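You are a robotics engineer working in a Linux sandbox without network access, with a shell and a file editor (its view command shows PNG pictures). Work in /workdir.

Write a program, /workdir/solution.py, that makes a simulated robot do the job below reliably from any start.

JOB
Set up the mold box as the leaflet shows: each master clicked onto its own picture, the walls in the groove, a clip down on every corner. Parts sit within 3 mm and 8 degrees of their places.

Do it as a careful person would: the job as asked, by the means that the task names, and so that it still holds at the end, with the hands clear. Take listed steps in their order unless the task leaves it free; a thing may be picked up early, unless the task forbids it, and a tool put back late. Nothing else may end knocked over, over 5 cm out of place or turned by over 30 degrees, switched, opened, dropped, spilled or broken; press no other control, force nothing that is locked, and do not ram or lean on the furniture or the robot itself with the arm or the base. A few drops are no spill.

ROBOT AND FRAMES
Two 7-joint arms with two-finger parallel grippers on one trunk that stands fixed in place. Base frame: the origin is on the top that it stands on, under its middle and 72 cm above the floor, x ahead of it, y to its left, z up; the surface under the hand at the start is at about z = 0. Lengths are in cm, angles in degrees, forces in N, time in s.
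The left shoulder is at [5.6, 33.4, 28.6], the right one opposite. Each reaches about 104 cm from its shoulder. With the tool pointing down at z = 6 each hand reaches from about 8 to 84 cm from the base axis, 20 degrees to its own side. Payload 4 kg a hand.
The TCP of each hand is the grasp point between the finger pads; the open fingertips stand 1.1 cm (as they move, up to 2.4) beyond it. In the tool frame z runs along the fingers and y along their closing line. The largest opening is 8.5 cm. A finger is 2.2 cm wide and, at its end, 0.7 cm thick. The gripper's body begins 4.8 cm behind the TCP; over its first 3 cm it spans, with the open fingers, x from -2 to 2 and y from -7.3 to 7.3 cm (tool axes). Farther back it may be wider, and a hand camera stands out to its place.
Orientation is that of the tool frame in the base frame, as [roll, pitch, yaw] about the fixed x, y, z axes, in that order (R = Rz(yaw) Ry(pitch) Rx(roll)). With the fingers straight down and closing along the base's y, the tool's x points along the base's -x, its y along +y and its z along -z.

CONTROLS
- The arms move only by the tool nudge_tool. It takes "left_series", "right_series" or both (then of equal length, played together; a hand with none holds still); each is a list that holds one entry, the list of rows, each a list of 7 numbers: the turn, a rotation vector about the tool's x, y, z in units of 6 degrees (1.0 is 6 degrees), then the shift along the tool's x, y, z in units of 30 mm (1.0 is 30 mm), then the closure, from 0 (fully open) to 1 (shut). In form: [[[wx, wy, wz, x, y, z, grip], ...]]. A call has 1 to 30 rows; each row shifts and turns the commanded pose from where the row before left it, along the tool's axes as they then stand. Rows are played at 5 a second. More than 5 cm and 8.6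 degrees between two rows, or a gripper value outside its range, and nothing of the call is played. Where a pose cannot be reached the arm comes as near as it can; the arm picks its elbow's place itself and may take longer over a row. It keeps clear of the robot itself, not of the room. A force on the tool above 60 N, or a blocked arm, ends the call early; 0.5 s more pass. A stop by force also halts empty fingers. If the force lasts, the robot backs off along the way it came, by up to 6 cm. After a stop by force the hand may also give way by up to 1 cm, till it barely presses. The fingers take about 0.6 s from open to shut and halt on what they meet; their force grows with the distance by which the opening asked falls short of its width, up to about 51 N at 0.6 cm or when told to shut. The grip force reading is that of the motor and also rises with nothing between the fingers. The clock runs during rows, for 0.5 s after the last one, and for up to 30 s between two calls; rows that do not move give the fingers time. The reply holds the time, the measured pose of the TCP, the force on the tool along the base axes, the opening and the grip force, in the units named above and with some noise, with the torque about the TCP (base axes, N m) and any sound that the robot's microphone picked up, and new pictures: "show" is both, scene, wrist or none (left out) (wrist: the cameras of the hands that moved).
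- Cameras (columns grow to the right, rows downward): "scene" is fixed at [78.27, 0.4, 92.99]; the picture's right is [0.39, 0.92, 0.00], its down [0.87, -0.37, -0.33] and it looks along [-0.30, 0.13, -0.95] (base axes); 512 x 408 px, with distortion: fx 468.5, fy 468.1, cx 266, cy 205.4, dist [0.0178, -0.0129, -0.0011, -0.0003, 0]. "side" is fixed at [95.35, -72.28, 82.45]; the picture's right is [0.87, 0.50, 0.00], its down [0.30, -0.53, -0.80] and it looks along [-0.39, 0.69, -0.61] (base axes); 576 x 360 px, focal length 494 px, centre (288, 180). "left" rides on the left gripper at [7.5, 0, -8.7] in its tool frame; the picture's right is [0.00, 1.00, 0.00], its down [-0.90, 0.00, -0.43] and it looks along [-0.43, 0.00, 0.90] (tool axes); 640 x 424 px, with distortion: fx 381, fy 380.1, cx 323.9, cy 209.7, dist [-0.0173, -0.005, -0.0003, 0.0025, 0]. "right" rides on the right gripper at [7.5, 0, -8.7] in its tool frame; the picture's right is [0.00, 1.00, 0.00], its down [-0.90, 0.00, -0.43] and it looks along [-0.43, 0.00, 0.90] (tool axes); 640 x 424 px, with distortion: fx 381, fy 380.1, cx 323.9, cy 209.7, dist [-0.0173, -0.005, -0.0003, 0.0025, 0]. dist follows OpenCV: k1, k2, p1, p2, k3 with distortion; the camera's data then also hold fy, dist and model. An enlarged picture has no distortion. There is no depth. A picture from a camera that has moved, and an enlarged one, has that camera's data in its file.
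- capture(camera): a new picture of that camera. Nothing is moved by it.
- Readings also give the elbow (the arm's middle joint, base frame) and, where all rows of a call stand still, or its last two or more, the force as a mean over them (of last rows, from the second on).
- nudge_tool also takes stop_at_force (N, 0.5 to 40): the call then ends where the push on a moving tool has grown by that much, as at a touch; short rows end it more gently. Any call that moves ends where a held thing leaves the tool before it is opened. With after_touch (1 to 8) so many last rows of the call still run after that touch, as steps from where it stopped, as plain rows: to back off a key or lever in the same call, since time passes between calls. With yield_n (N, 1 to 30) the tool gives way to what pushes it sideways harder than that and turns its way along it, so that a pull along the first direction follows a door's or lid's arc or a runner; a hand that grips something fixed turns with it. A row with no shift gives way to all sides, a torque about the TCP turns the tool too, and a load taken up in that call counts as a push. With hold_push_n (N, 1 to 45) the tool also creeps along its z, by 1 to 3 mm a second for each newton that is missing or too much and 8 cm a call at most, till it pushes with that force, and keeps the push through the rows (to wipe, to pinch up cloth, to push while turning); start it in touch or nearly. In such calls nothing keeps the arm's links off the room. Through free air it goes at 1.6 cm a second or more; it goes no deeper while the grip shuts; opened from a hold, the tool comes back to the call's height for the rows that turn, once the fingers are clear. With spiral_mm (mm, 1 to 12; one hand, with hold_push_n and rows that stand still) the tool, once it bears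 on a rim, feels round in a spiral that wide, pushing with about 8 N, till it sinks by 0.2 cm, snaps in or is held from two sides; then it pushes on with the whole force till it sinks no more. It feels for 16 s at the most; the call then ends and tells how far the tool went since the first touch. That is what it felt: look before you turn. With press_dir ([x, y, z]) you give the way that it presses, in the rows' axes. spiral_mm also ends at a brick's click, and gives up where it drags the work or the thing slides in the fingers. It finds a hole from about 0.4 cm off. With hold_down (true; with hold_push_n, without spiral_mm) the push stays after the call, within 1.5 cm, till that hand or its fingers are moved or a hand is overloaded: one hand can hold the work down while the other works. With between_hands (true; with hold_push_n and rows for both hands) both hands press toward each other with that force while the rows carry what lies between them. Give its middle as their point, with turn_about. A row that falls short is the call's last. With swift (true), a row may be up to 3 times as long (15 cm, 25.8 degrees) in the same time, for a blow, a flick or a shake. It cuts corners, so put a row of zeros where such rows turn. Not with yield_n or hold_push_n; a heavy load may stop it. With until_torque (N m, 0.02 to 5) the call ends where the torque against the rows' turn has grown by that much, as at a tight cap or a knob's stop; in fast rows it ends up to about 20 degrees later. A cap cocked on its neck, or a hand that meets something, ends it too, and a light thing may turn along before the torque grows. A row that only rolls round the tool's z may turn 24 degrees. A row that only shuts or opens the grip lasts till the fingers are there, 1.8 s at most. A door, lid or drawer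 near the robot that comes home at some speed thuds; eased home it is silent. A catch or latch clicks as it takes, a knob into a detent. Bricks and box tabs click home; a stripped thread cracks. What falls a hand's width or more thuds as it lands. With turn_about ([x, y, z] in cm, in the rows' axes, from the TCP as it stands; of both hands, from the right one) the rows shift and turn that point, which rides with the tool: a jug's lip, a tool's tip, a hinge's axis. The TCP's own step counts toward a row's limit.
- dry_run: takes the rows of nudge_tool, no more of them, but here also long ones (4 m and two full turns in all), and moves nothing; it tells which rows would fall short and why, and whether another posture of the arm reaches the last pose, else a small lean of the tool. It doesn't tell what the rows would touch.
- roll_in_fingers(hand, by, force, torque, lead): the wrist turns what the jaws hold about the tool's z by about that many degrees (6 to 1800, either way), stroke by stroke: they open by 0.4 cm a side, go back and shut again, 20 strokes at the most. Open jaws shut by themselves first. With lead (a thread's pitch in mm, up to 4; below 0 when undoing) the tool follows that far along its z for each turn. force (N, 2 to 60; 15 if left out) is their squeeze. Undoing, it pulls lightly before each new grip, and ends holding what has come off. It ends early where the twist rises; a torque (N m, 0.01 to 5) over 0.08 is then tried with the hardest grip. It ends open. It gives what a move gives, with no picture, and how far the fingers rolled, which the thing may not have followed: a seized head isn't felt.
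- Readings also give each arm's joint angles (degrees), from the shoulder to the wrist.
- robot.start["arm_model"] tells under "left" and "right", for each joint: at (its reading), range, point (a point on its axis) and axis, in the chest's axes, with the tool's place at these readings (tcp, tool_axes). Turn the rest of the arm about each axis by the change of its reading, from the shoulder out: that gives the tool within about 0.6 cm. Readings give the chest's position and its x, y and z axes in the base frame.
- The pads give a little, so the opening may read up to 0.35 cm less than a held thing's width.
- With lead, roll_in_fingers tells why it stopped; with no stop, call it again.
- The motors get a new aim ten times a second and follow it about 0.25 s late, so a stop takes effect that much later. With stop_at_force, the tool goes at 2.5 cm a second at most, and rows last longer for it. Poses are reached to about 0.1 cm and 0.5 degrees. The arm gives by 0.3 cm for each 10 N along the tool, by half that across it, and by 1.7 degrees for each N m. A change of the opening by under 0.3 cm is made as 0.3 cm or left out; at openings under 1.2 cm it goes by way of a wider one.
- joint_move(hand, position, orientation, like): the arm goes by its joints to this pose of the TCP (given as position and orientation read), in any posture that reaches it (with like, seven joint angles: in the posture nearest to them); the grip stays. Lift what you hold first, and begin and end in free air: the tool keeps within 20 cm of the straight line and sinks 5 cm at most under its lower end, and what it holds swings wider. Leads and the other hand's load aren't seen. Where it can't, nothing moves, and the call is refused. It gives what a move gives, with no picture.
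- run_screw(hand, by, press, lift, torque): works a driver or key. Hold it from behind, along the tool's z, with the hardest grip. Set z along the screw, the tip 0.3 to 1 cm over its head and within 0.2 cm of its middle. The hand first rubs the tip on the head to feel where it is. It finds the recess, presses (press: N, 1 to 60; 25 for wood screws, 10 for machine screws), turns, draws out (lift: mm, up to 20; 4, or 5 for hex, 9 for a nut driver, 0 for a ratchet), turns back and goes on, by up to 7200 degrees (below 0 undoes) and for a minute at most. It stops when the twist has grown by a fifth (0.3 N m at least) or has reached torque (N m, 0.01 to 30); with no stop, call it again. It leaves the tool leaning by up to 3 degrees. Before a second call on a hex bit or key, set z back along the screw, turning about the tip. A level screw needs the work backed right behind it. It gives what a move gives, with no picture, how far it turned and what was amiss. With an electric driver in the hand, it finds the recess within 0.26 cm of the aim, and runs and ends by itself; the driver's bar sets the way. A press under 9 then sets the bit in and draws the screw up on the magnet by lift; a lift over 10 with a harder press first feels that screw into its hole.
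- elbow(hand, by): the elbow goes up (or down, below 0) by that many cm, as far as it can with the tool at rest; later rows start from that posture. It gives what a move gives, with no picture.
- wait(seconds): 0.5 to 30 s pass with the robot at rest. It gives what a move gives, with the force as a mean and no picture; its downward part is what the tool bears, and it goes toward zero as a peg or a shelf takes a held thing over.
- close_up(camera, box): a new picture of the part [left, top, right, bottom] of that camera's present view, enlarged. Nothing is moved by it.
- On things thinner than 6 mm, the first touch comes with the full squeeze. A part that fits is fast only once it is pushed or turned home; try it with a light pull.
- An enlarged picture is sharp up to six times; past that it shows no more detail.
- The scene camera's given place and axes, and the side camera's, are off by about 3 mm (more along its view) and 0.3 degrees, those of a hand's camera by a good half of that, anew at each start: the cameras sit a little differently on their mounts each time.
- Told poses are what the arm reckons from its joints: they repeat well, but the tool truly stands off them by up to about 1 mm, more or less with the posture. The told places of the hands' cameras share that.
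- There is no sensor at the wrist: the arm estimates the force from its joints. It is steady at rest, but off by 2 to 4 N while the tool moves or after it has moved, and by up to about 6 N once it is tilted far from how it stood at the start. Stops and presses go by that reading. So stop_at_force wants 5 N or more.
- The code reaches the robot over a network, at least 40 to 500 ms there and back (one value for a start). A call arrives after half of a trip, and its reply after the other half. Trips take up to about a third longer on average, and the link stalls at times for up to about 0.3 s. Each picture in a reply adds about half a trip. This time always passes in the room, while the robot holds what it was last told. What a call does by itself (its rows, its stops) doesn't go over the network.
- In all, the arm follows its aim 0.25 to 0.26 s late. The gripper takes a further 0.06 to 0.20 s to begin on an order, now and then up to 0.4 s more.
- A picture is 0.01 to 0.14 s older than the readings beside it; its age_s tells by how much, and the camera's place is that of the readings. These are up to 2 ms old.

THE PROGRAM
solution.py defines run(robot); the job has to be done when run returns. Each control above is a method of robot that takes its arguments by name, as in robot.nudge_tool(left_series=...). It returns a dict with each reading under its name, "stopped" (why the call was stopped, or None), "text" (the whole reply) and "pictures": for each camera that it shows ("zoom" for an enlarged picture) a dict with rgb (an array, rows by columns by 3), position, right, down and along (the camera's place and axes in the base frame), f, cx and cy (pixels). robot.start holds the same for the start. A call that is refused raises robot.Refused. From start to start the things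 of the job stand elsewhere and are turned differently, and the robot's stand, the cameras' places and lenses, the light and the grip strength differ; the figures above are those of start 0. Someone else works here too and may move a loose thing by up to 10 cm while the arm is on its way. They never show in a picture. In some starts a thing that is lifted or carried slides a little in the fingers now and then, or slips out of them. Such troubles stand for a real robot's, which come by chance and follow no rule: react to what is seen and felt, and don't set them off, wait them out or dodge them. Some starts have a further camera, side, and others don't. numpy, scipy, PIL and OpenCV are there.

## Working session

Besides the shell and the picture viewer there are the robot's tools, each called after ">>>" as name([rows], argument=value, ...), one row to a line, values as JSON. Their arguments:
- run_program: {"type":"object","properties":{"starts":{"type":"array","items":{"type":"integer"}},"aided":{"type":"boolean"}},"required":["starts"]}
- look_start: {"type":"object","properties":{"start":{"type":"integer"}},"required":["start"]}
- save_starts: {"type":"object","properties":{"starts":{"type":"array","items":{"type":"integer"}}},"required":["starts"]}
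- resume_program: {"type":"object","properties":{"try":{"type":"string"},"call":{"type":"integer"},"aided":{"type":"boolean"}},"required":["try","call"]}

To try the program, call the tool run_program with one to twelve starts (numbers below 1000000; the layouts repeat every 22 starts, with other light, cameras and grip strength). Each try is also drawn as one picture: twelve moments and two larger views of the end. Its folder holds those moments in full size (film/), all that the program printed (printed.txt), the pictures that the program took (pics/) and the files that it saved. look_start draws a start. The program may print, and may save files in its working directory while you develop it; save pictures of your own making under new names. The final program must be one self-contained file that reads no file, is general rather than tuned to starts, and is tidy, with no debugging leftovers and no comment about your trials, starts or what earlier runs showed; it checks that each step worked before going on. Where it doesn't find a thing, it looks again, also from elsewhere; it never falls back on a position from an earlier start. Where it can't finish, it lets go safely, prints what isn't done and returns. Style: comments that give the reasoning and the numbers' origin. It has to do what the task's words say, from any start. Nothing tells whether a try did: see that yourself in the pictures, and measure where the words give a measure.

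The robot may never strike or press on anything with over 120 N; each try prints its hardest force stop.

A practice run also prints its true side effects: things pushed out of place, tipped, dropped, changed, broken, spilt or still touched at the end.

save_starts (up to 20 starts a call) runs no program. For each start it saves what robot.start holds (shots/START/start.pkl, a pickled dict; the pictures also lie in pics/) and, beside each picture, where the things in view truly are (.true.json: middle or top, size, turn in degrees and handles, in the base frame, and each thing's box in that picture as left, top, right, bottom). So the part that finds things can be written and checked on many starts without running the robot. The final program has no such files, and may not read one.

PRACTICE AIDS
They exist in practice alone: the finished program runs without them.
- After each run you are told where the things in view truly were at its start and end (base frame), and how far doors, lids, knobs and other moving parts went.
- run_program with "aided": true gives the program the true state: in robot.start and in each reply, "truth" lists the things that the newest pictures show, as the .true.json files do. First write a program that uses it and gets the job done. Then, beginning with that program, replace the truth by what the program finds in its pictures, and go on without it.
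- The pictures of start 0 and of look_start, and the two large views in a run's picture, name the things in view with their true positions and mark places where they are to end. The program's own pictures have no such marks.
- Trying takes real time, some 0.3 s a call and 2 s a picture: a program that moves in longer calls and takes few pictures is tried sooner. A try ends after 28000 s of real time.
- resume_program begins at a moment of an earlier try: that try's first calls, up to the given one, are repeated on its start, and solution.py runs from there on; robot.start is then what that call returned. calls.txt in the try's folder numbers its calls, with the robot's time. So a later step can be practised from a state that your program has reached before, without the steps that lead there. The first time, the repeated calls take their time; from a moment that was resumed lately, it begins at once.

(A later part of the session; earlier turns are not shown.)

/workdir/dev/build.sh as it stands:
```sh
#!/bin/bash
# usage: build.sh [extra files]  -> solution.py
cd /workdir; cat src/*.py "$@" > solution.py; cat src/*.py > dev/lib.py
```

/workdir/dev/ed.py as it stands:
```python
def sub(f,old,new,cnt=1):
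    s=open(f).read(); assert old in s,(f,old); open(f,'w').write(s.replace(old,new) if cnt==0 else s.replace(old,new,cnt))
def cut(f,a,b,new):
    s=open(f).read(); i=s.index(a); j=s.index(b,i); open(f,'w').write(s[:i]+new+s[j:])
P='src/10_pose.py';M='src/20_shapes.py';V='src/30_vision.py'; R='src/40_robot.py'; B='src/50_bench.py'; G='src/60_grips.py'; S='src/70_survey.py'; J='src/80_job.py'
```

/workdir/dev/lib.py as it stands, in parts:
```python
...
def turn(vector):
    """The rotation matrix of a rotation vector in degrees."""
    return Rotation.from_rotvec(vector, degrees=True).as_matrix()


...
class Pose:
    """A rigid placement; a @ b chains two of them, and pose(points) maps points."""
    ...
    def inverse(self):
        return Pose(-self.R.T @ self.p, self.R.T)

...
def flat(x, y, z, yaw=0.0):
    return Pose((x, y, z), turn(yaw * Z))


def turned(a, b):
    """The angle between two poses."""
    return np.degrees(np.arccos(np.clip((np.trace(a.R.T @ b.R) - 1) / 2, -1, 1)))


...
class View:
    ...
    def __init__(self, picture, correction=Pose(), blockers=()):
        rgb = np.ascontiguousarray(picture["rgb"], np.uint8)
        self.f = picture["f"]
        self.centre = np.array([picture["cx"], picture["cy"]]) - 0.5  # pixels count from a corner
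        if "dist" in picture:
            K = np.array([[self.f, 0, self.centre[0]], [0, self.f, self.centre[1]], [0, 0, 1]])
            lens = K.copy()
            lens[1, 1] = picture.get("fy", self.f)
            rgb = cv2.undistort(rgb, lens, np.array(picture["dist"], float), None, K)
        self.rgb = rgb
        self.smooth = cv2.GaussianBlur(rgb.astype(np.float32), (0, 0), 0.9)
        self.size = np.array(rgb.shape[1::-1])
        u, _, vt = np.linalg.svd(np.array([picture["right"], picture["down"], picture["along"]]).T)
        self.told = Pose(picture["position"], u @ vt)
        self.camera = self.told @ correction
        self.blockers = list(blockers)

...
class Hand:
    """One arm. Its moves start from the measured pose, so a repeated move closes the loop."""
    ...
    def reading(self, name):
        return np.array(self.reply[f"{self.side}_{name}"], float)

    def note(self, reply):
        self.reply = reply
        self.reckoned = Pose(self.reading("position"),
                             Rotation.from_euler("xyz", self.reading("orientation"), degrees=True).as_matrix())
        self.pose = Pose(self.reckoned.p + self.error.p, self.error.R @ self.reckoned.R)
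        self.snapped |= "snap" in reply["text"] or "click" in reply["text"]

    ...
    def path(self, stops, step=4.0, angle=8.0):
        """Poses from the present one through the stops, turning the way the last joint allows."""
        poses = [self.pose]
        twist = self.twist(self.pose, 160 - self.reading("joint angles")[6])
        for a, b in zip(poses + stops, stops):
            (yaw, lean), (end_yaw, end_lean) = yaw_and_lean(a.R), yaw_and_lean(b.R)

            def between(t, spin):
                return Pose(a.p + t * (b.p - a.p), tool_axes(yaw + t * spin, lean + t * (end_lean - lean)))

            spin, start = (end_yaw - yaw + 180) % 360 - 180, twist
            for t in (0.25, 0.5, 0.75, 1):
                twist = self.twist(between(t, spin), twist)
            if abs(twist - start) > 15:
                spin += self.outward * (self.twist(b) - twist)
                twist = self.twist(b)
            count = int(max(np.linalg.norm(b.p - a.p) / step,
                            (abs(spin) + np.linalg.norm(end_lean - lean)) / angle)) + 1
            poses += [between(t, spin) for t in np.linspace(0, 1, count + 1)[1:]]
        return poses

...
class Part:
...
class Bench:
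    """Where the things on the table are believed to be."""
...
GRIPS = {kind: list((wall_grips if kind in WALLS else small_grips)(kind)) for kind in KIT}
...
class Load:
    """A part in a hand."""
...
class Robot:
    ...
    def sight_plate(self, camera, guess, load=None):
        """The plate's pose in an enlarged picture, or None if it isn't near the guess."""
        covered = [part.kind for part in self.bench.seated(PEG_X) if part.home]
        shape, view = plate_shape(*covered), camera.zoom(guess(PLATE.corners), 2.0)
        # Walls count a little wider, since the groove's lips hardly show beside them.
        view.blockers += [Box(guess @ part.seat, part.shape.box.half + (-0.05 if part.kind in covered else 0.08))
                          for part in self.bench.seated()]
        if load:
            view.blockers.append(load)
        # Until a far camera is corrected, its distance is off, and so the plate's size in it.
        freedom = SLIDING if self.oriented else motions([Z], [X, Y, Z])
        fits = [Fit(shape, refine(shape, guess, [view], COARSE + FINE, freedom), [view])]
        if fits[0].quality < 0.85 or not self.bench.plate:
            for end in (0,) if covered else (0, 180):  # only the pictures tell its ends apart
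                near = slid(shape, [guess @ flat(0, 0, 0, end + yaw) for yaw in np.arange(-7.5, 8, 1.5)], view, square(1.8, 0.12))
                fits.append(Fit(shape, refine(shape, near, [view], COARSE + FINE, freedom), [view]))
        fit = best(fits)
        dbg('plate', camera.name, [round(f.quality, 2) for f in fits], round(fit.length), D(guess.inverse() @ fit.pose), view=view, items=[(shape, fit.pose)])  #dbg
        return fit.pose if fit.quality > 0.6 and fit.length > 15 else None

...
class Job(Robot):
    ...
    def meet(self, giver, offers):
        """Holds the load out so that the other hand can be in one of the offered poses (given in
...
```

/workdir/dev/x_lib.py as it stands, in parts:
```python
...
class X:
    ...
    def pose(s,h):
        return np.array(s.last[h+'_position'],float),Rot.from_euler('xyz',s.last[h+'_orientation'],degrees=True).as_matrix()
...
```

```bash
cd /workdir; python dev/odd.py 023_start9 023_start23 | grep -v " teal " | cut -c1-200
```

```text
== 023_start9
#36 61s plan star left 1.46 grip <0.14 0.05 2.13|145.6 -105.8 0.0> 2.86 twists 246 235 leans 0 0
#417 125s SETBACK the hands find no way to meet [(2.85, ), (8.53, )]
#424 189s rested star <-0.04 -0.02 -0.08|-0.1 -0.2 -0.2> TRUE [37.7, 9.2, 1.6] y90.0 t0
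#466 257s load 0.94 <-0.45 0.03 -0.00|0.0 -0.0 -3.8> 2.75 TRUE [50.4, -0.2, 5.4] y94.0 t0 <50.41 -0.06 5.46|-0.1 0.0 93.7> [o038]
#575 405s lowered long wall 1.32 [ 0.7  0.9 -1.1] [-0.18  0.1   0.11] <0.11 0.08 0.00|0.2 0.6 -0.0>
#582 412s lowered long wall 1.34 [ 1.5  1.4 -0.7] [-0.15  0.12  0.11] <0.30 0.07 -0.00|-0.1 0.3 0.1>
#593 424s lowered long wall 1.36 [0.6 0.2 0.6] [-0.12  0.1  -0.04] <-0.16 0.01 0.00|-0.0 -0.3 0.2>
#600 430s lowered long wall 1.34 [ 1.5 -0.7 -0.8] [0.2  0.19 0.12] <0.48 0.05 -0.00|-0.0 0.2 0.1>
#611 442s lowered long wall 1.41 [ 3.3 -0.2  0.4] [-0.18  0.51 -0.04] <-0.37 0.10 0.00|-0.0 0.1 0.2>
#612 444s SETBACK the long wall doesnt go in [(8.53, ), (0.47, )]
#618 453s rested long wall <0.05 0.03 -0.60|-0.1 -0.0 -0.2> TRUE [50.5, -18.9, 3.4] y90.0 t0
#736 620s plate left [(0.59), (0.59)] 73 <0.06 -0.06 0.00|0.0 0.0 -0.0> [o104]
#736 620s SETBACK the plate isnt where it was [(1.48, ), (1.48, )]
#765 657s load 0.95 <-0.04 0.00 0.34|0.1 -0.4 -0.4> 2.6 TRUE [45.9, 5.9, 8.9] y1.0 t0 <45.87 5.88 8.84|-0.2 0.3 -178.6> [o119]
#867 796s   > nudge_tool {} [heard: thud, stopped in row 8 (left hand): the held thing left the tool; the commanded pose is now the ]
#867 796s SETBACK the clip slipped out of the fingers [(0.0, heard: thud / stopped in row 8 (left hand): the held thing left the tool; the comman), (0.0, )]
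#881 812s sight scene clip ((0.59), 1, <64.04 5.07 2.61|9.4 -52.0 -6.1>, <-0.37 -1.19 0.80|9.2 -52.1 -6.4>) TRUE [61.4, 6.0, 1.8] y-63.0 t0 [o148]
press [23, 32, 24, 18, 15, 15, 15] low [0.18, 0.16, 0.15, 1.32, 1.34, 1.36, 1.34, 1.41, -0.01, 0.01, -0.03, -0.02, 0.22, 0.34, 0.26, 0.19]
== 023_start23
#37 62s plan star right 0.98 grip <-0.14 0.05 2.13|145.6 105.8 0.0> 2.86 twists 118 63 leans 0 0
#68 161s rested star <-0.05 0.08 -0.06|-0.4 0.1 0.1> TRUE [38.1, 4.2, 1.6] y30.0 t0
#110 218s plan heart left 1.44 grip <0.00 -0.68 1.78|-100.8 100.8 41.8> 3.01 twists 58 201 leans 19 25
#127 247s rested heart <0.06 -0.01 -0.03|0.0 -0.2 -0.0> TRUE [37.9, 7.1, 2.0] y90.0 t19
#168 301s plan drop right 1.15 grip <0.00 -0.58 2.21|-119.3 -119.3 -15.7> 2.16 twists 194 56 leans 15 15
#179 318s   > nudge_tool {} [stopped in row 7 (right hand): the held thing left the tool; the commanded pose is now the]
#179 318s SETBACK the drop slipped out of the fingers [(0.0, ), (0.0, stopped in row 7 (right hand): the held thing left the tool; the comma)]
#191 324s sight scene drop None TRUE [44.6, -17.2, 1.6] y4.0 t180 [o052]
#222 384s taken 2.88 2.8907733108751223 <0.00 0.00 2.48|39.0 175.7 0.0> [-0.7  0.1  1.9]
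#226 399s SETBACK the drop slipped in the fingers [(2.11, ), (3.13, )]
#229 403s load 0.57 <0.38 0.32 0.01|-3.1 -3.0 -3.2> 2.11 TRUE [37.3, 3.5, 4.5] y123.0 t6 <37.42 3.81 4.60|4.0 -2.2 93.5> [o060]
#231 409s rested drop <0.06 0.03 -0.10|-0.2 0.2 -0.1> TRUE [37.6, 3.7, 1.6] y119.0 t3
#271 457s plate left [(0.29), (0.97)] 96 <0.00 0.40 0.00|0.0 0.0 1.6> [o076]
#315 516s   > nudge_tool {} [stopped in row 5 (left hand): the held thing left the tool; the commanded pose is now the ]
#315 516s SETBACK the long wall slipped out of the fingers [(0.0, stopped in row 5 (left hand): the held thing left the tool; the comman), (3.13, )]
#479 740s near 0.05 <36.86 16.16 1.82|-0.0 0.0 -123.9> <0.03 0.00 0.02|-0.0 0.0 -0.0> [o134]
#479 740s SETBACK the clip has moved [(0.0, ), (4.5, )]
#492 756s sight scene clip None TRUE [38.7, 20.8, 1.8] y15.0 t0 [o143]
#528 798s plan clip left 1.06 grip <0.00 0.00 2.30|180.0 -0.0 0.0> 2.6 twists 216 111 leans 0 0
press [22, 37, 25, 21, 12, 17, 18] low [0.15, 0.06, 0.1, -0.0, -0.03, 0.04, 0.05, 0.31, 0.31, 0.26, 0.39]
```

```bash
cd /workdir && python dev/odd.py 023_start{20,21,22,11,15,24,25,27,29,35} | grep -v " teal \| plan \| rested \| taken \| spot " | cut -c1-170; for s in 20 21 22 23 9 11 15 24 25 27 29 35; do ls runs/023_start$s/pics/000_*.png | wc -l; done | tr '\n' ' '
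```

```text
== 023_start20
press [27, 34, 33, 19, 19, 13, 16] low [0.06, 0.08, 0.02, 0.02, 0.03, -0.08, 0.0, 0.32, 0.25, 0.32, 0.31]
== 023_start21
#70 176s lowered star 0.55 [-0.3  0.1  0.6] [ 0.07  0.   -0.05] <-0.09 0.10 0.00|-0.2 -0.1 0.1>
#71 194s spiral 0.17 [-0.7  1.7  7.5] <-0.32 -0.24 -0.00|0.3 -0.3 -0.3> the right tool went since the first touch: [0.14, -0.39, -0.38]
#75 198s plate right [(0.62), (0.98), (0.89)] 117 <-0.43 -0.19 0.00|0.0 0.0 0.2> [o023]
press [29, 35, 26, 13, 14, 18, 19] low [0.55, 0.15, 0.07, -0.04, -0.05, 0.03, -0.04, 0.28, 0.35, 0.32, 0.34]
== 023_start22
#42 124s near 0.09 <58.86 -11.09 1.53|-0.0 -0.0 -8.6> <0.01 -0.00 -0.02|0.0 -0.0 0.0> [o016]
#42 124s SETBACK the star has moved [(8.51, ), (4.8, )]
#50 130s sight scene star None TRUE [58.6, -3.3, 1.6] y56.0 t0 [o022]
#133 270s plate right [(0.27), (0.95)] 93 <0.06 -0.43 0.00|0.0 0.0 1.6> [o045]
press [30, 38, 22, 18, 13, 15, 13] low [0.03, 0.09, 0.08, 0.0, -0.06, 0.01, -0.02, 0.31, 0.39, 0.28, 0.44]
== 023_start11
#177 368s plate right [(0.56), (0.92)] 92 <0.01 0.43 0.00|0.0 0.0 1.9> [o045]
#192 392s sight right long wall ((0.56), (0.82), <50.36 -23.87 3.40|0.0 -0.0 90.2>, <-0.04 0.16 0.00|-0.0 0.0 -0.1>) TRUE [50.5, -24.0, 3.4] y90.0 t0 [o047]
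press [30, 18, 37, 18, 12, 14, 17] low [0.19, 0.06, 0.08, -0.05, -0.07, 0.02, -0.02, 0.29, 0.3, 0.27, 0.3]
== 023_start15
#177 379s sight right long wall ((0.57), (0.78), <50.37 -18.98 3.40|-0.0 -0.0 89.9>, <-0.04 0.10 -0.00|0.0 -0.0 -0.0>) TRUE [50.5, -19.0, 3.4] y90.0 t0 [o043]
press [28, 32, 34, 21, 17, 16, 17] low [0.06, 0.03, 0.12, -0.04, -0.05, 0.04, -0.06, 0.24, 0.28, 0.29, 0.31]
== 023_start24
#41 111s near 0.04 <37.66 -12.37 1.53|-0.0 -0.0 43.0> <-0.00 0.01 -0.02|-0.0 0.0 -0.0> [o016]
#41 111s SETBACK the star has moved [(4.72, ), (8.51, )]
#49 117s sight scene star None TRUE [39.5, -19.8, 1.6] y-112.0 t0 [o022]
#118 196s lowered star 0.23 [-0.9 -0.1  7.2] [0.17 0.01 0.17] <0.04 0.05 0.00|-0.3 -0.1 0.1>
#159 251s plate right [(0.26), (0.92)] 92 <-0.03 -0.36 0.00|0.0 0.0 1.3> [o045]
#250 392s sight right long wall ((0.45), (0.83), <50.51 -19.09 3.40|0.0 -0.0 89.9>, <-0.09 -0.05 -0.00|-0.0 -0.0 -0.1>) TRUE [50.5, -19.0, 3.4] y90.0 t0 [o061]
press [29, 34, 31, 17, 16, 12, 16] low [0.23, 0.06, 0.13, 0.0, 0.03, -0.05, 0.0, 0.23, 0.27, 0.33, 0.27]
== 023_start25
press [25, 27, 34, 17, 19, 18, 18] low [0.04, 0.1, 0.02, -0.05, -0.0, -0.01, -0.01, 0.28, 0.25, 0.26, 0.3]
== 023_start27
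#74 172s plate left [(0.56), (0.94), (0.87)] 118 <0.27 -0.43 0.00|0.0 0.0 -0.2> [o025]
#140 272s near 0.2 <41.39 2.73 1.55|-0.0 -0.0 24.1> <-0.00 0.00 0.00|0.0 -0.0 0.0> [o039]
#140 272s SETBACK the drop has moved [(4.12, ), (0.0, )]
#151 278s sight scene drop None TRUE [39.5, 11.0, 1.6] y24.0 t0 [o048]
#183 326s plate left [(0.37), (0.96)] 95 <0.02 0.39 0.00|0.0 0.0 1.6> [o056]
press [18, 24, 24, 13, 18, 16, 17] low [0.13, 0.07, 0.13, -0.04, -0.03, -0.1, 0.0, 0.3, 0.22, 0.32, 0.22]
== 023_start29
#74 178s plate right [(0.54), (0.88), (0.79)] 118 <0.43 0.11 0.00|0.0 0.0 -0.0> [o023]
#126 256s near 0.22 <63.62 5.06 1.55|-0.0 -0.0 -144.2> <0.00 -0.00 -0.00|-0.0 -0.0 -0.0> [o033]
#126 256s SETBACK the drop has moved [(5.05, ), (0.0, )]
#137 264s sight scene drop ((0.43), 1, <63.64 5.11 1.55|-0.0 -0.0 -32.4>, <-0.04 -0.03 -0.00|0.0 0.0 111.8>) TRUE [59.9, -4.0, 1.6] y-144.0 t0 [o042]
#166 314s plate left [(0.42), (0.98)] 95 <0.14 0.46 0.00|0.0 0.0 1.0> [o050]
press [33, 26, 28, 14, 12, 16, 18] low [0.06, 0.07, 0.13, 0.02, -0.01, 0.01, 0.03, 0.25, 0.25, 0.24, 0.28]
== 023_start35
#41 110s near 0.16 <39.31 0.55 1.55|0.0 -0.0 -33.3> <-0.00 -0.00 -0.00|0.0 0.0 0.0> [o016]
#41 110s SETBACK the star has moved [(4.71, ), (8.51, )]
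#49 117s sight scene star None TRUE [37.3, -8.5, 1.6] y48.0 t0 [o022]
#53 117s sight scene clip ((0.7), 1, <38.31 41.90 1.30|14.6 -119.9 -119.9>, <0.00 -0.00 0.00|0.0 0.0 -90.0>) TRUE [38.2, 42.0, 1.3] y76.0 t90 [o026]
#92 187s plate left [(0.58), (0.98), (0.89)] 115 <-0.01 0.52 0.00|0.0 0.0 -0.2> [o038]
#203 330s lowered long wall 0.61 [-1.1  0.2  0.1] [ 0.01 -0.06  0.03] <0.03 -0.07 0.00|0.0 -0.1 0.1>
#261 411s plate left [(0.72), (0.72)] 50 <0.01 -0.04 0.00|0.0 0.0 -0.0> [o080]
press [29, 24, 25, 18, 17, 13, 17] low [0.1, 0.07, 0.18, -0.02, 0.61, 0.05, 0.01, 0.29, 0.27, 0.25, 0.35]
4 4 4 4 4 4 4 4 4 4 4 4 
```

```bash
cd /workdir && awk '{n=substr($1,2)+0} (n>=36 && n<=470) || (n>=558&&n<=620) || (n>=725&&n<=745)' runs/023_start9/log.txt | grep -v "sight scene" | cut -c1-190; sed -n 44,56p runs/023_start9/calls.txt;  dev/m 4 400 023_start9:104,102,103 023_start35:80
```

```text
#36 61s plan star left 1.46 grip <0.14 0.05 2.13|145.6 -105.8 0.0> 2.86 twists 246 235 leans 0 0 
#40 114s sight left star ((0.97), 1, <38.73 -26.79 1.55|0.0 0.0 76.7>, <-0.25 -0.06 0.00|0.0 0.0 -0.1>) TRUE [38.6, -26.7, 1.6] y77.0 t0 [o015]
#42 116s near 0.96 <38.74 -26.78 1.58|0.0 0.0 76.7> <0.01 -0.01 0.03|0.0 -0.0 -0.0> [o016]
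#46 122s gripped 2.85 2.86 38.7 [ 0.1 -0.5  0.8] 
#47 122s load0 0.93 0.94 
#47 122s load 0.93 <-0.03 -0.01 -0.00|0.0 0.0 -0.4> 2.85 TRUE [38.6, -26.7, 1.6] y77.0 t0 <38.74 -26.77 1.56|-0.2 0.1 76.8> [o017]
#417 125s SETBACK the hands find no way to meet [(2.85, ), (8.53, )] 
#422 185s load0 0.94 0.95 
#422 185s load 0.94 <0.03 -0.00 0.00|0.0 0.0 0.5> 2.85 TRUE [37.7, 9.2, 4.6] y90.0 t0 <37.86 9.15 4.68|0.1 -0.2 89.9> [o018]
#424 189s rested star <-0.04 -0.02 -0.08|-0.1 -0.2 -0.2> TRUE [37.7, 9.2, 1.6] y90.0 t0 
#429 200s plate scene [(0.98)] 158 <0.00 -0.00 0.00|0.0 0.0 -0.0> [o019]
#441 200s plan star right 0.3 grip <-0.14 0.05 2.13|145.6 105.8 0.0> 2.86 twists 71 55 leans 0 0 
#444 214s sight right star ((0.97), 1, <37.69 9.27 1.55|0.0 0.0 90.1>, <0.00 -0.04 -0.00|-0.0 0.0 0.0>) TRUE [37.7, 9.2, 1.6] y90.0 t0 [o031]
#446 216s near 0.97 <37.69 9.28 1.56|0.0 0.0 90.2> <0.01 -0.00 0.01|0.0 0.0 0.0> [o032]
#448 220s gripped 2.85 2.86 38.7 [ 1.  -0.3 -1.1] 
#449 220s load0 0.97 0.97 
#449 220s load 0.97 <0.02 -0.02 0.00|0.0 0.0 -0.1> 2.85 TRUE [37.7, 9.2, 1.6] y90.0 t0 <37.71 9.31 1.55|0.0 0.0 90.5> [o033]
#453 223s meet 4.0 [52. -2. 16.] 78 60 leans 90 90 
#457 233s load0 0.96 0.96 
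#457 233s load 0.96 <0.01 0.00 0.00|0.0 -0.0 -0.0> 2.85 TRUE [52.1, 0.0, 16.1] y0.0 t90 <51.83 0.17 15.98|85.0 35.1 -35.1> [o034]
#460 241s offer 0.95 <0.12 -0.05 0.22|-0.3 0.0 -0.3> [o035]
#460 241s socket [0.99 0.37 0.24 0.22 0.38] [o036]
#465 257s plate right [(0.97)] 111 <-0.01 0.02 0.00|0.0 0.0 0.0> [o037]
#466 257s load0 0.94 0.95 
#466 257s load 0.94 <-0.45 0.03 -0.00|0.0 -0.0 -3.8> 2.75 TRUE [50.4, -0.2, 5.4] y94.0 t0 <50.41 -0.06 5.46|-0.1 0.0 93.7> [o038]
#558 381s sight right long wall ((0.72), (0.79), <50.40 -18.87 3.40|0.0 -0.0 90.2>, <-0.01 0.14 -0.00|-0.0 -0.0 -0.1>) TRUE [50.5, -19.0, 3.4] y90.0 t0 [o055]
#558 381s outline 0.85 <50.41 -18.88 3.40|0.0 -0.0 90.2> [o056]
#560 385s near 0.85 <50.44 -18.89 3.40|0.0 -0.0 90.2> <-0.01 -0.03 0.00|-0.0 0.0 0.0> [o057]
#563 390s gripped 0.47 0.5 35.5 [ 0.8  0.1 -1.3] 
#566 394s plate right [(0.98)] 103 <0.00 0.01 0.00|0.0 0.0 -0.1> [o058]
#567 394s load 0.79 <0.00 -0.03 -0.00|-0.0 0.0 -0.0> 0.47 TRUE [54.3, -0.2, 6.3] y90.0 t0 <54.17 -0.07 6.84|0.4 -0.1 90.3> [o059]
#575 405s lowered long wall 1.32 [ 0.7  0.9 -1.1] [-0.18  0.1   0.11] <0.11 0.08 0.00|0.2 0.6 -0.0>  
#577 406s plate right [(0.97)] 97 <0.03 -0.06 0.00|0.0 0.0 0.3> [o060]
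#578 406s load 0.76 <0.00 -0.01 -0.00|-0.0 0.0 -0.1> 0.47 TRUE [54.3, -0.2, 6.2] y90.0 t0 <54.16 -0.10 6.79|-0.2 0.2 90.4> [o061]
#582 412s lowered long wall 1.34 [ 1.5  1.4 -0.7] [-0.15  0.12  0.11] <0.30 0.07 -0.00|-0.1 0.3 0.1>  
#584 413s plate right [(0.98)] 96 <-0.02 0.01 0.00|0.0 0.0 0.0> [o062]
#585 413s load 0.79 <-0.00 0.00 -0.00|0.0 0.0 0.0> 0.47 TRUE [54.3, 0.0, 6.2] y90.0 t0 <54.13 0.08 6.82|-0.2 0.5 90.4> [o063]
#593 424s lowered long wall 1.36 [0.6 0.2 0.6] [-0.12  0.1  -0.04] <-0.16 0.01 0.00|-0.0 -0.3 0.2>  
#595 425s plate right [(0.98)] 102 <0.01 -0.01 0.00|0.0 0.0 -0.0> [o064]
#596 425s load 0.81 <-0.00 -0.00 -0.00|-0.0 0.0 0.0> 0.47 TRUE [54.4, -0.4, 6.2] y91.0 t0 <54.24 -0.26 6.76|-0.1 -0.3 91.0> [o065]
#600 430s lowered long wall 1.34 [ 1.5 -0.7 -0.8] [0.2  0.19 0.12] <0.48 0.05 -0.00|-0.0 0.2 0.1>  
#602 432s plate right [(0.98)] 93 <0.01 -0.03 0.00|0.0 0.0 0.1> [o066]
#603 432s load 0.77 <0.00 -0.00 0.00|0.0 0.0 0.0> 0.47 TRUE [54.3, 0.2, 6.2] y91.0 t0 <54.20 0.33 6.72|-0.1 0.2 90.9> [o067]
#611 442s lowered long wall 1.41 [ 3.3 -0.2  0.4] [-0.18  0.51 -0.04] <-0.37 0.10 0.00|-0.0 0.1 0.2>  
#612 444s SETBACK the long wall doesnt go in [(8.53, ), (0.47, )] 
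#615 448s load 0.78 <-0.00 0.01 -0.00|0.0 0.0 0.1> 0.47 TRUE [50.6, -19.0, 5.9] y90.0 t0 <50.51 -18.88 6.44|-0.1 -0.1 90.4> [o068]
#618 453s rested long wall <0.05 0.03 -0.60|-0.1 -0.0 -0.2> TRUE [50.5, -18.9, 3.4] y90.0 t0 
#725 601s load 0.89 <-0.00 0.00 -0.00|-0.0 -0.0 -0.0> 0.47 TRUE [49.9, 6.1, 10.9] y-180.0 t0 <49.95 5.99 10.84|-0.2 -0.3 0.5> [o103]
#733 617s lowered short wall -0.02 [-0.9  0.   4.4] [-0.03  0.    0.05] <-0.05 -0.00 0.00|0.4 0.1 0.2>  
#736 620s plate left [(0.59), (0.59)] 73 <0.06 -0.06 0.00|0.0 0.0 -0.0> [o104]
#736 620s SETBACK the plate isnt where it was [(1.48, ), (1.48, )] 
#739 627s plate scene [(0.39), (0.98)] 65 <0.23 0.12 0.00|0.0 0.0 0.0> [o105]
#741 632s plate left [(0.97)] 62 <-0.18 -0.10 0.00|0.0 0.0 -0.0> [o106]
#742 632s teal [ 0.5 13.4] 
#742 632s sits left long wall 0.75 28 <0.00 0.04 0.00|0.0 0.0 -0.5> TRUE [45.9, -0.1, 4.0] y91.0 t0 [o107]
#743 632s teal [ 0.81 25.52] 
#743 632s sits left long wall 0.94 23 <0.00 0.00 0.00|0.0 0.0 0.0> TRUE [54.4, 0.0, 4.0] y91.0 t0 [o108]
#744 632s teal [ 0.94 14.4 ] 
#744 632s sits left short wall 0.92 17 <0.00 -0.02 0.00|0.0 0.0 -0.1> TRUE [50.1, 6.0, 4.0] y-179.0 t0 [o109]
#745 632s teal [0.54 9.71] 
#745 632s sits left short wall 0.95 17 <0.00 0.01 0.00|0.0 0.0 0.0> TRUE [50.3, -6.0, 4.0] y-180.0 t0 [o110]
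44 118.6 s nudge_tool
45 119.8 s nudge_tool
46 121.7 s nudge_tool
47 121.8 s close_up
48 123.6 s nudge_tool
49 124.8 s nudge_tool
50 125.2 s dry_run
51 125.3 s dry_run
52 125.5 s dry_run
53 125.6 s dry_run
54 125.7 s dry_run
55 125.9 s dry_run
56 126.0 s dry_run
```

View /workdir/view/a.png

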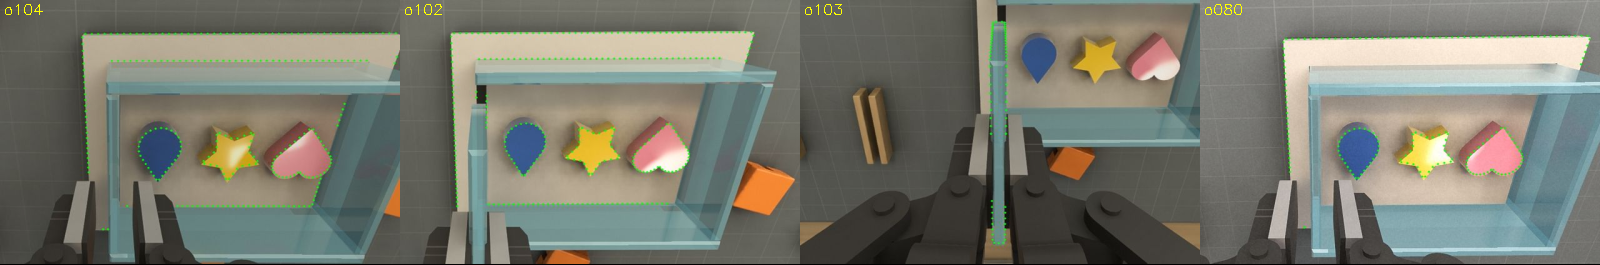

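```bash
cd /workdir && cat > /tmp/e.py <<'E'
from ed import *
sub(S,'(-0.05 if part.kind in covered else 0.08)','(-0.05 if part.kind in covered else 0.25)')
E
PYTHONPATH=dev:$PYTHONPATH python /tmp/e.py
cat > /tmp/probe.py <<'E'

def run(robot):
    J = Job.__new__(Job); J.robot = robot; J.hands = []
    for side in ('left', 'right'):
        h = Hand.__new__(Hand); h.robot, h.side, h.snapped, h.error = robot, side, False, Pose()
        h.note(robot.start); h.outward = 1 if side == 'left' else -1
        h.shoulder = np.array([5.6, 33.4 * h.outward, 28.6]); h.closure = 1.0 * (side == 'left'); h.parked = side == 'right'; h.load = None
        J.hands.append(h)
    J.bench = Bench(); J.bench.plate = flat(50, 0, 2.4, 90); J.bench.board = flat(49, 0, 1, 90); J.bench.leaflet = flat(26, 2.7, 0, 91)
    L, Rr = J.hands
    print(L.reading('joint angles'), L.reading('elbow'), Rr.reading('joint angles'), Rr.reading('position'))
    grip = min((g for g in GRIPS['star'] if g.neat), key=lambda g: turned(g.pose, Pose(R=turn((145.6, -105.8, 0)))) + g.cost)
    L.load = Load(Part('star', L.pose @ grip.pose.inverse()), grip.pose.inverse(), L.opening, grip)
    n = [0]
    class W:
        Refused = robot.Refused
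        def dry_run(s, **k):
            r = robot.dry_run(**k); n[0] += 1
            print(list(k), len(list(k.values())[0][0]), r['text'][:330].replace('\n', ' '))
            if n[0] > 5: raise SystemExit
            return r
    L.robot = Rr.robot = W()
    J.travel = lambda *a, **k: (_ for _ in ()).throw(SystemExit)
    try: J.meet(L, [Pose((0, 0, -1), turn(yaw * Z)) for yaw in range(0, 360, 30)])
    except SystemExit: pass
E
dev/build.sh dev/debug.py /tmp/probe.py
```

```text
(no output)
```

>>> resume_program(try="023_start9", call=49)

```text
start 9: the program ran to its end; ended at 126 s after 6 calls; force stops 0; side effects: mb star is still touched; picture: runs/024_start9/film.png
truly, at the start (base frame, cm): long wall middle [50.5, -19.0, 3.4], turned 90.0 degrees; long wall middle [43.5, -19.0, 3.4], turned 90.0 degrees; short wall middle [44.0, 15.5, 3.4], turned -180.0 degrees; short wall middle [44.0, 22.5, 3.4], turned -180.0 degrees; corner clip middle [64.4, 6.3, 1.8], turned -90.0 degrees; corner clip middle [58.6, 12.9, 1.8], turned 138.0 degrees; corner clip middle [47.1, -10.9, 1.8], turned -16.0 degrees; corner clip middle [41.3, 0.4, 1.8], turned 67.0 degrees; heart master middle [63.3, -8.2, 1.6], turned 2.0 degrees; star master middle [38.6, -26.7, 1.6], turned 77.0 degrees; drop master middle [35.1, -4.0, 1.6], turned -122.0 degrees; mold base plate middle [50.0, 0.0, 2.0], turned 90.0 degrees; mold kit board middle [49.0, 0.0, 1.2], turned 90.0 degrees; mold box leaflet middle [17.0, 2.7, 13.3], turned 91.0 degrees
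truly, at the end (base frame, cm): long wall middle [50.5, -19.0, 3.4], turned 90.0 degrees; long wall middle [43.5, -19.0, 3.4], turned 90.0 degrees; short wall middle [44.0, 15.5, 3.4], turned -180.0 degrees; short wall middle [44.0, 22.5, 3.4], turned -180.0 degrees; corner clip middle [64.4, 6.3, 1.8], turned -90.0 degrees; corner clip middle [58.6, 12.9, 1.8], turned 138.0 degrees; corner clip middle [47.1, -10.9, 1.8], turned -16.0 degrees; corner clip middle [41.3, 0.4, 1.8], turned 67.0 degrees; heart master middle [63.3, -8.2, 1.6], turned 2.0 degrees; star master middle [38.6, -26.6, 3.5], turned 77.0 degrees; drop master middle [35.1, -4.0, 1.6], turned -122.0 degrees; mold kit board middle [49.0, 0.0, 1.2], turned 90.0 degrees; mold base plate middle [50.0, 0.0, 2.0], turned 90.0 degrees; mold box leaflet middle [17.0, 2.7, 13.3], turned 91.0 degrees; night light kit board middle [42.2, -24.0, -38.1], turned 90.0 degrees
[ 70.3  65.8  28.9  44.8 -27.2  73.9 -54. ] [19.58 -3.1  45.49] [  1.8   8.   19.   88.4  -2.3  84.  148.9] [ 42.11 -42.15  36.01]
['left_series'] 5 every row is in reach
['right_series'] 6 right hand would fall short: row 2, 3, 4, 5, 6 (row 2: the arm would meet the other arm; short by 1.4 cm and 6.0 degrees; no clear posture reaches the last pose from here; it does with the tool turned by [14.0, 0.0, -4.0] degrees about the base axes)
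['left_series'] 6 every row is in reach
['right_series'] 6 right hand would fall short: row 2, 3, 4, 5, 6 (row 2: the arm would meet the other arm; short by 1.4 cm and 6.0 degrees; no clear posture reaches the last pose from here; it does with the tool turned by [14.0, 0.0, -4.0] degrees about the base axes)
['left_series'] 5 every row is in reach
['right_series'] 6 right hand would fall short: row 2, 3, 4, 5, 6 (row 2: the arm would meet the other arm; short by 1.2 cm and 5.0 degrees; no clear posture reaches the last pose from here; it does with the tool turned by [15.0, 0.0, 0.0] degrees about the base axes)
```

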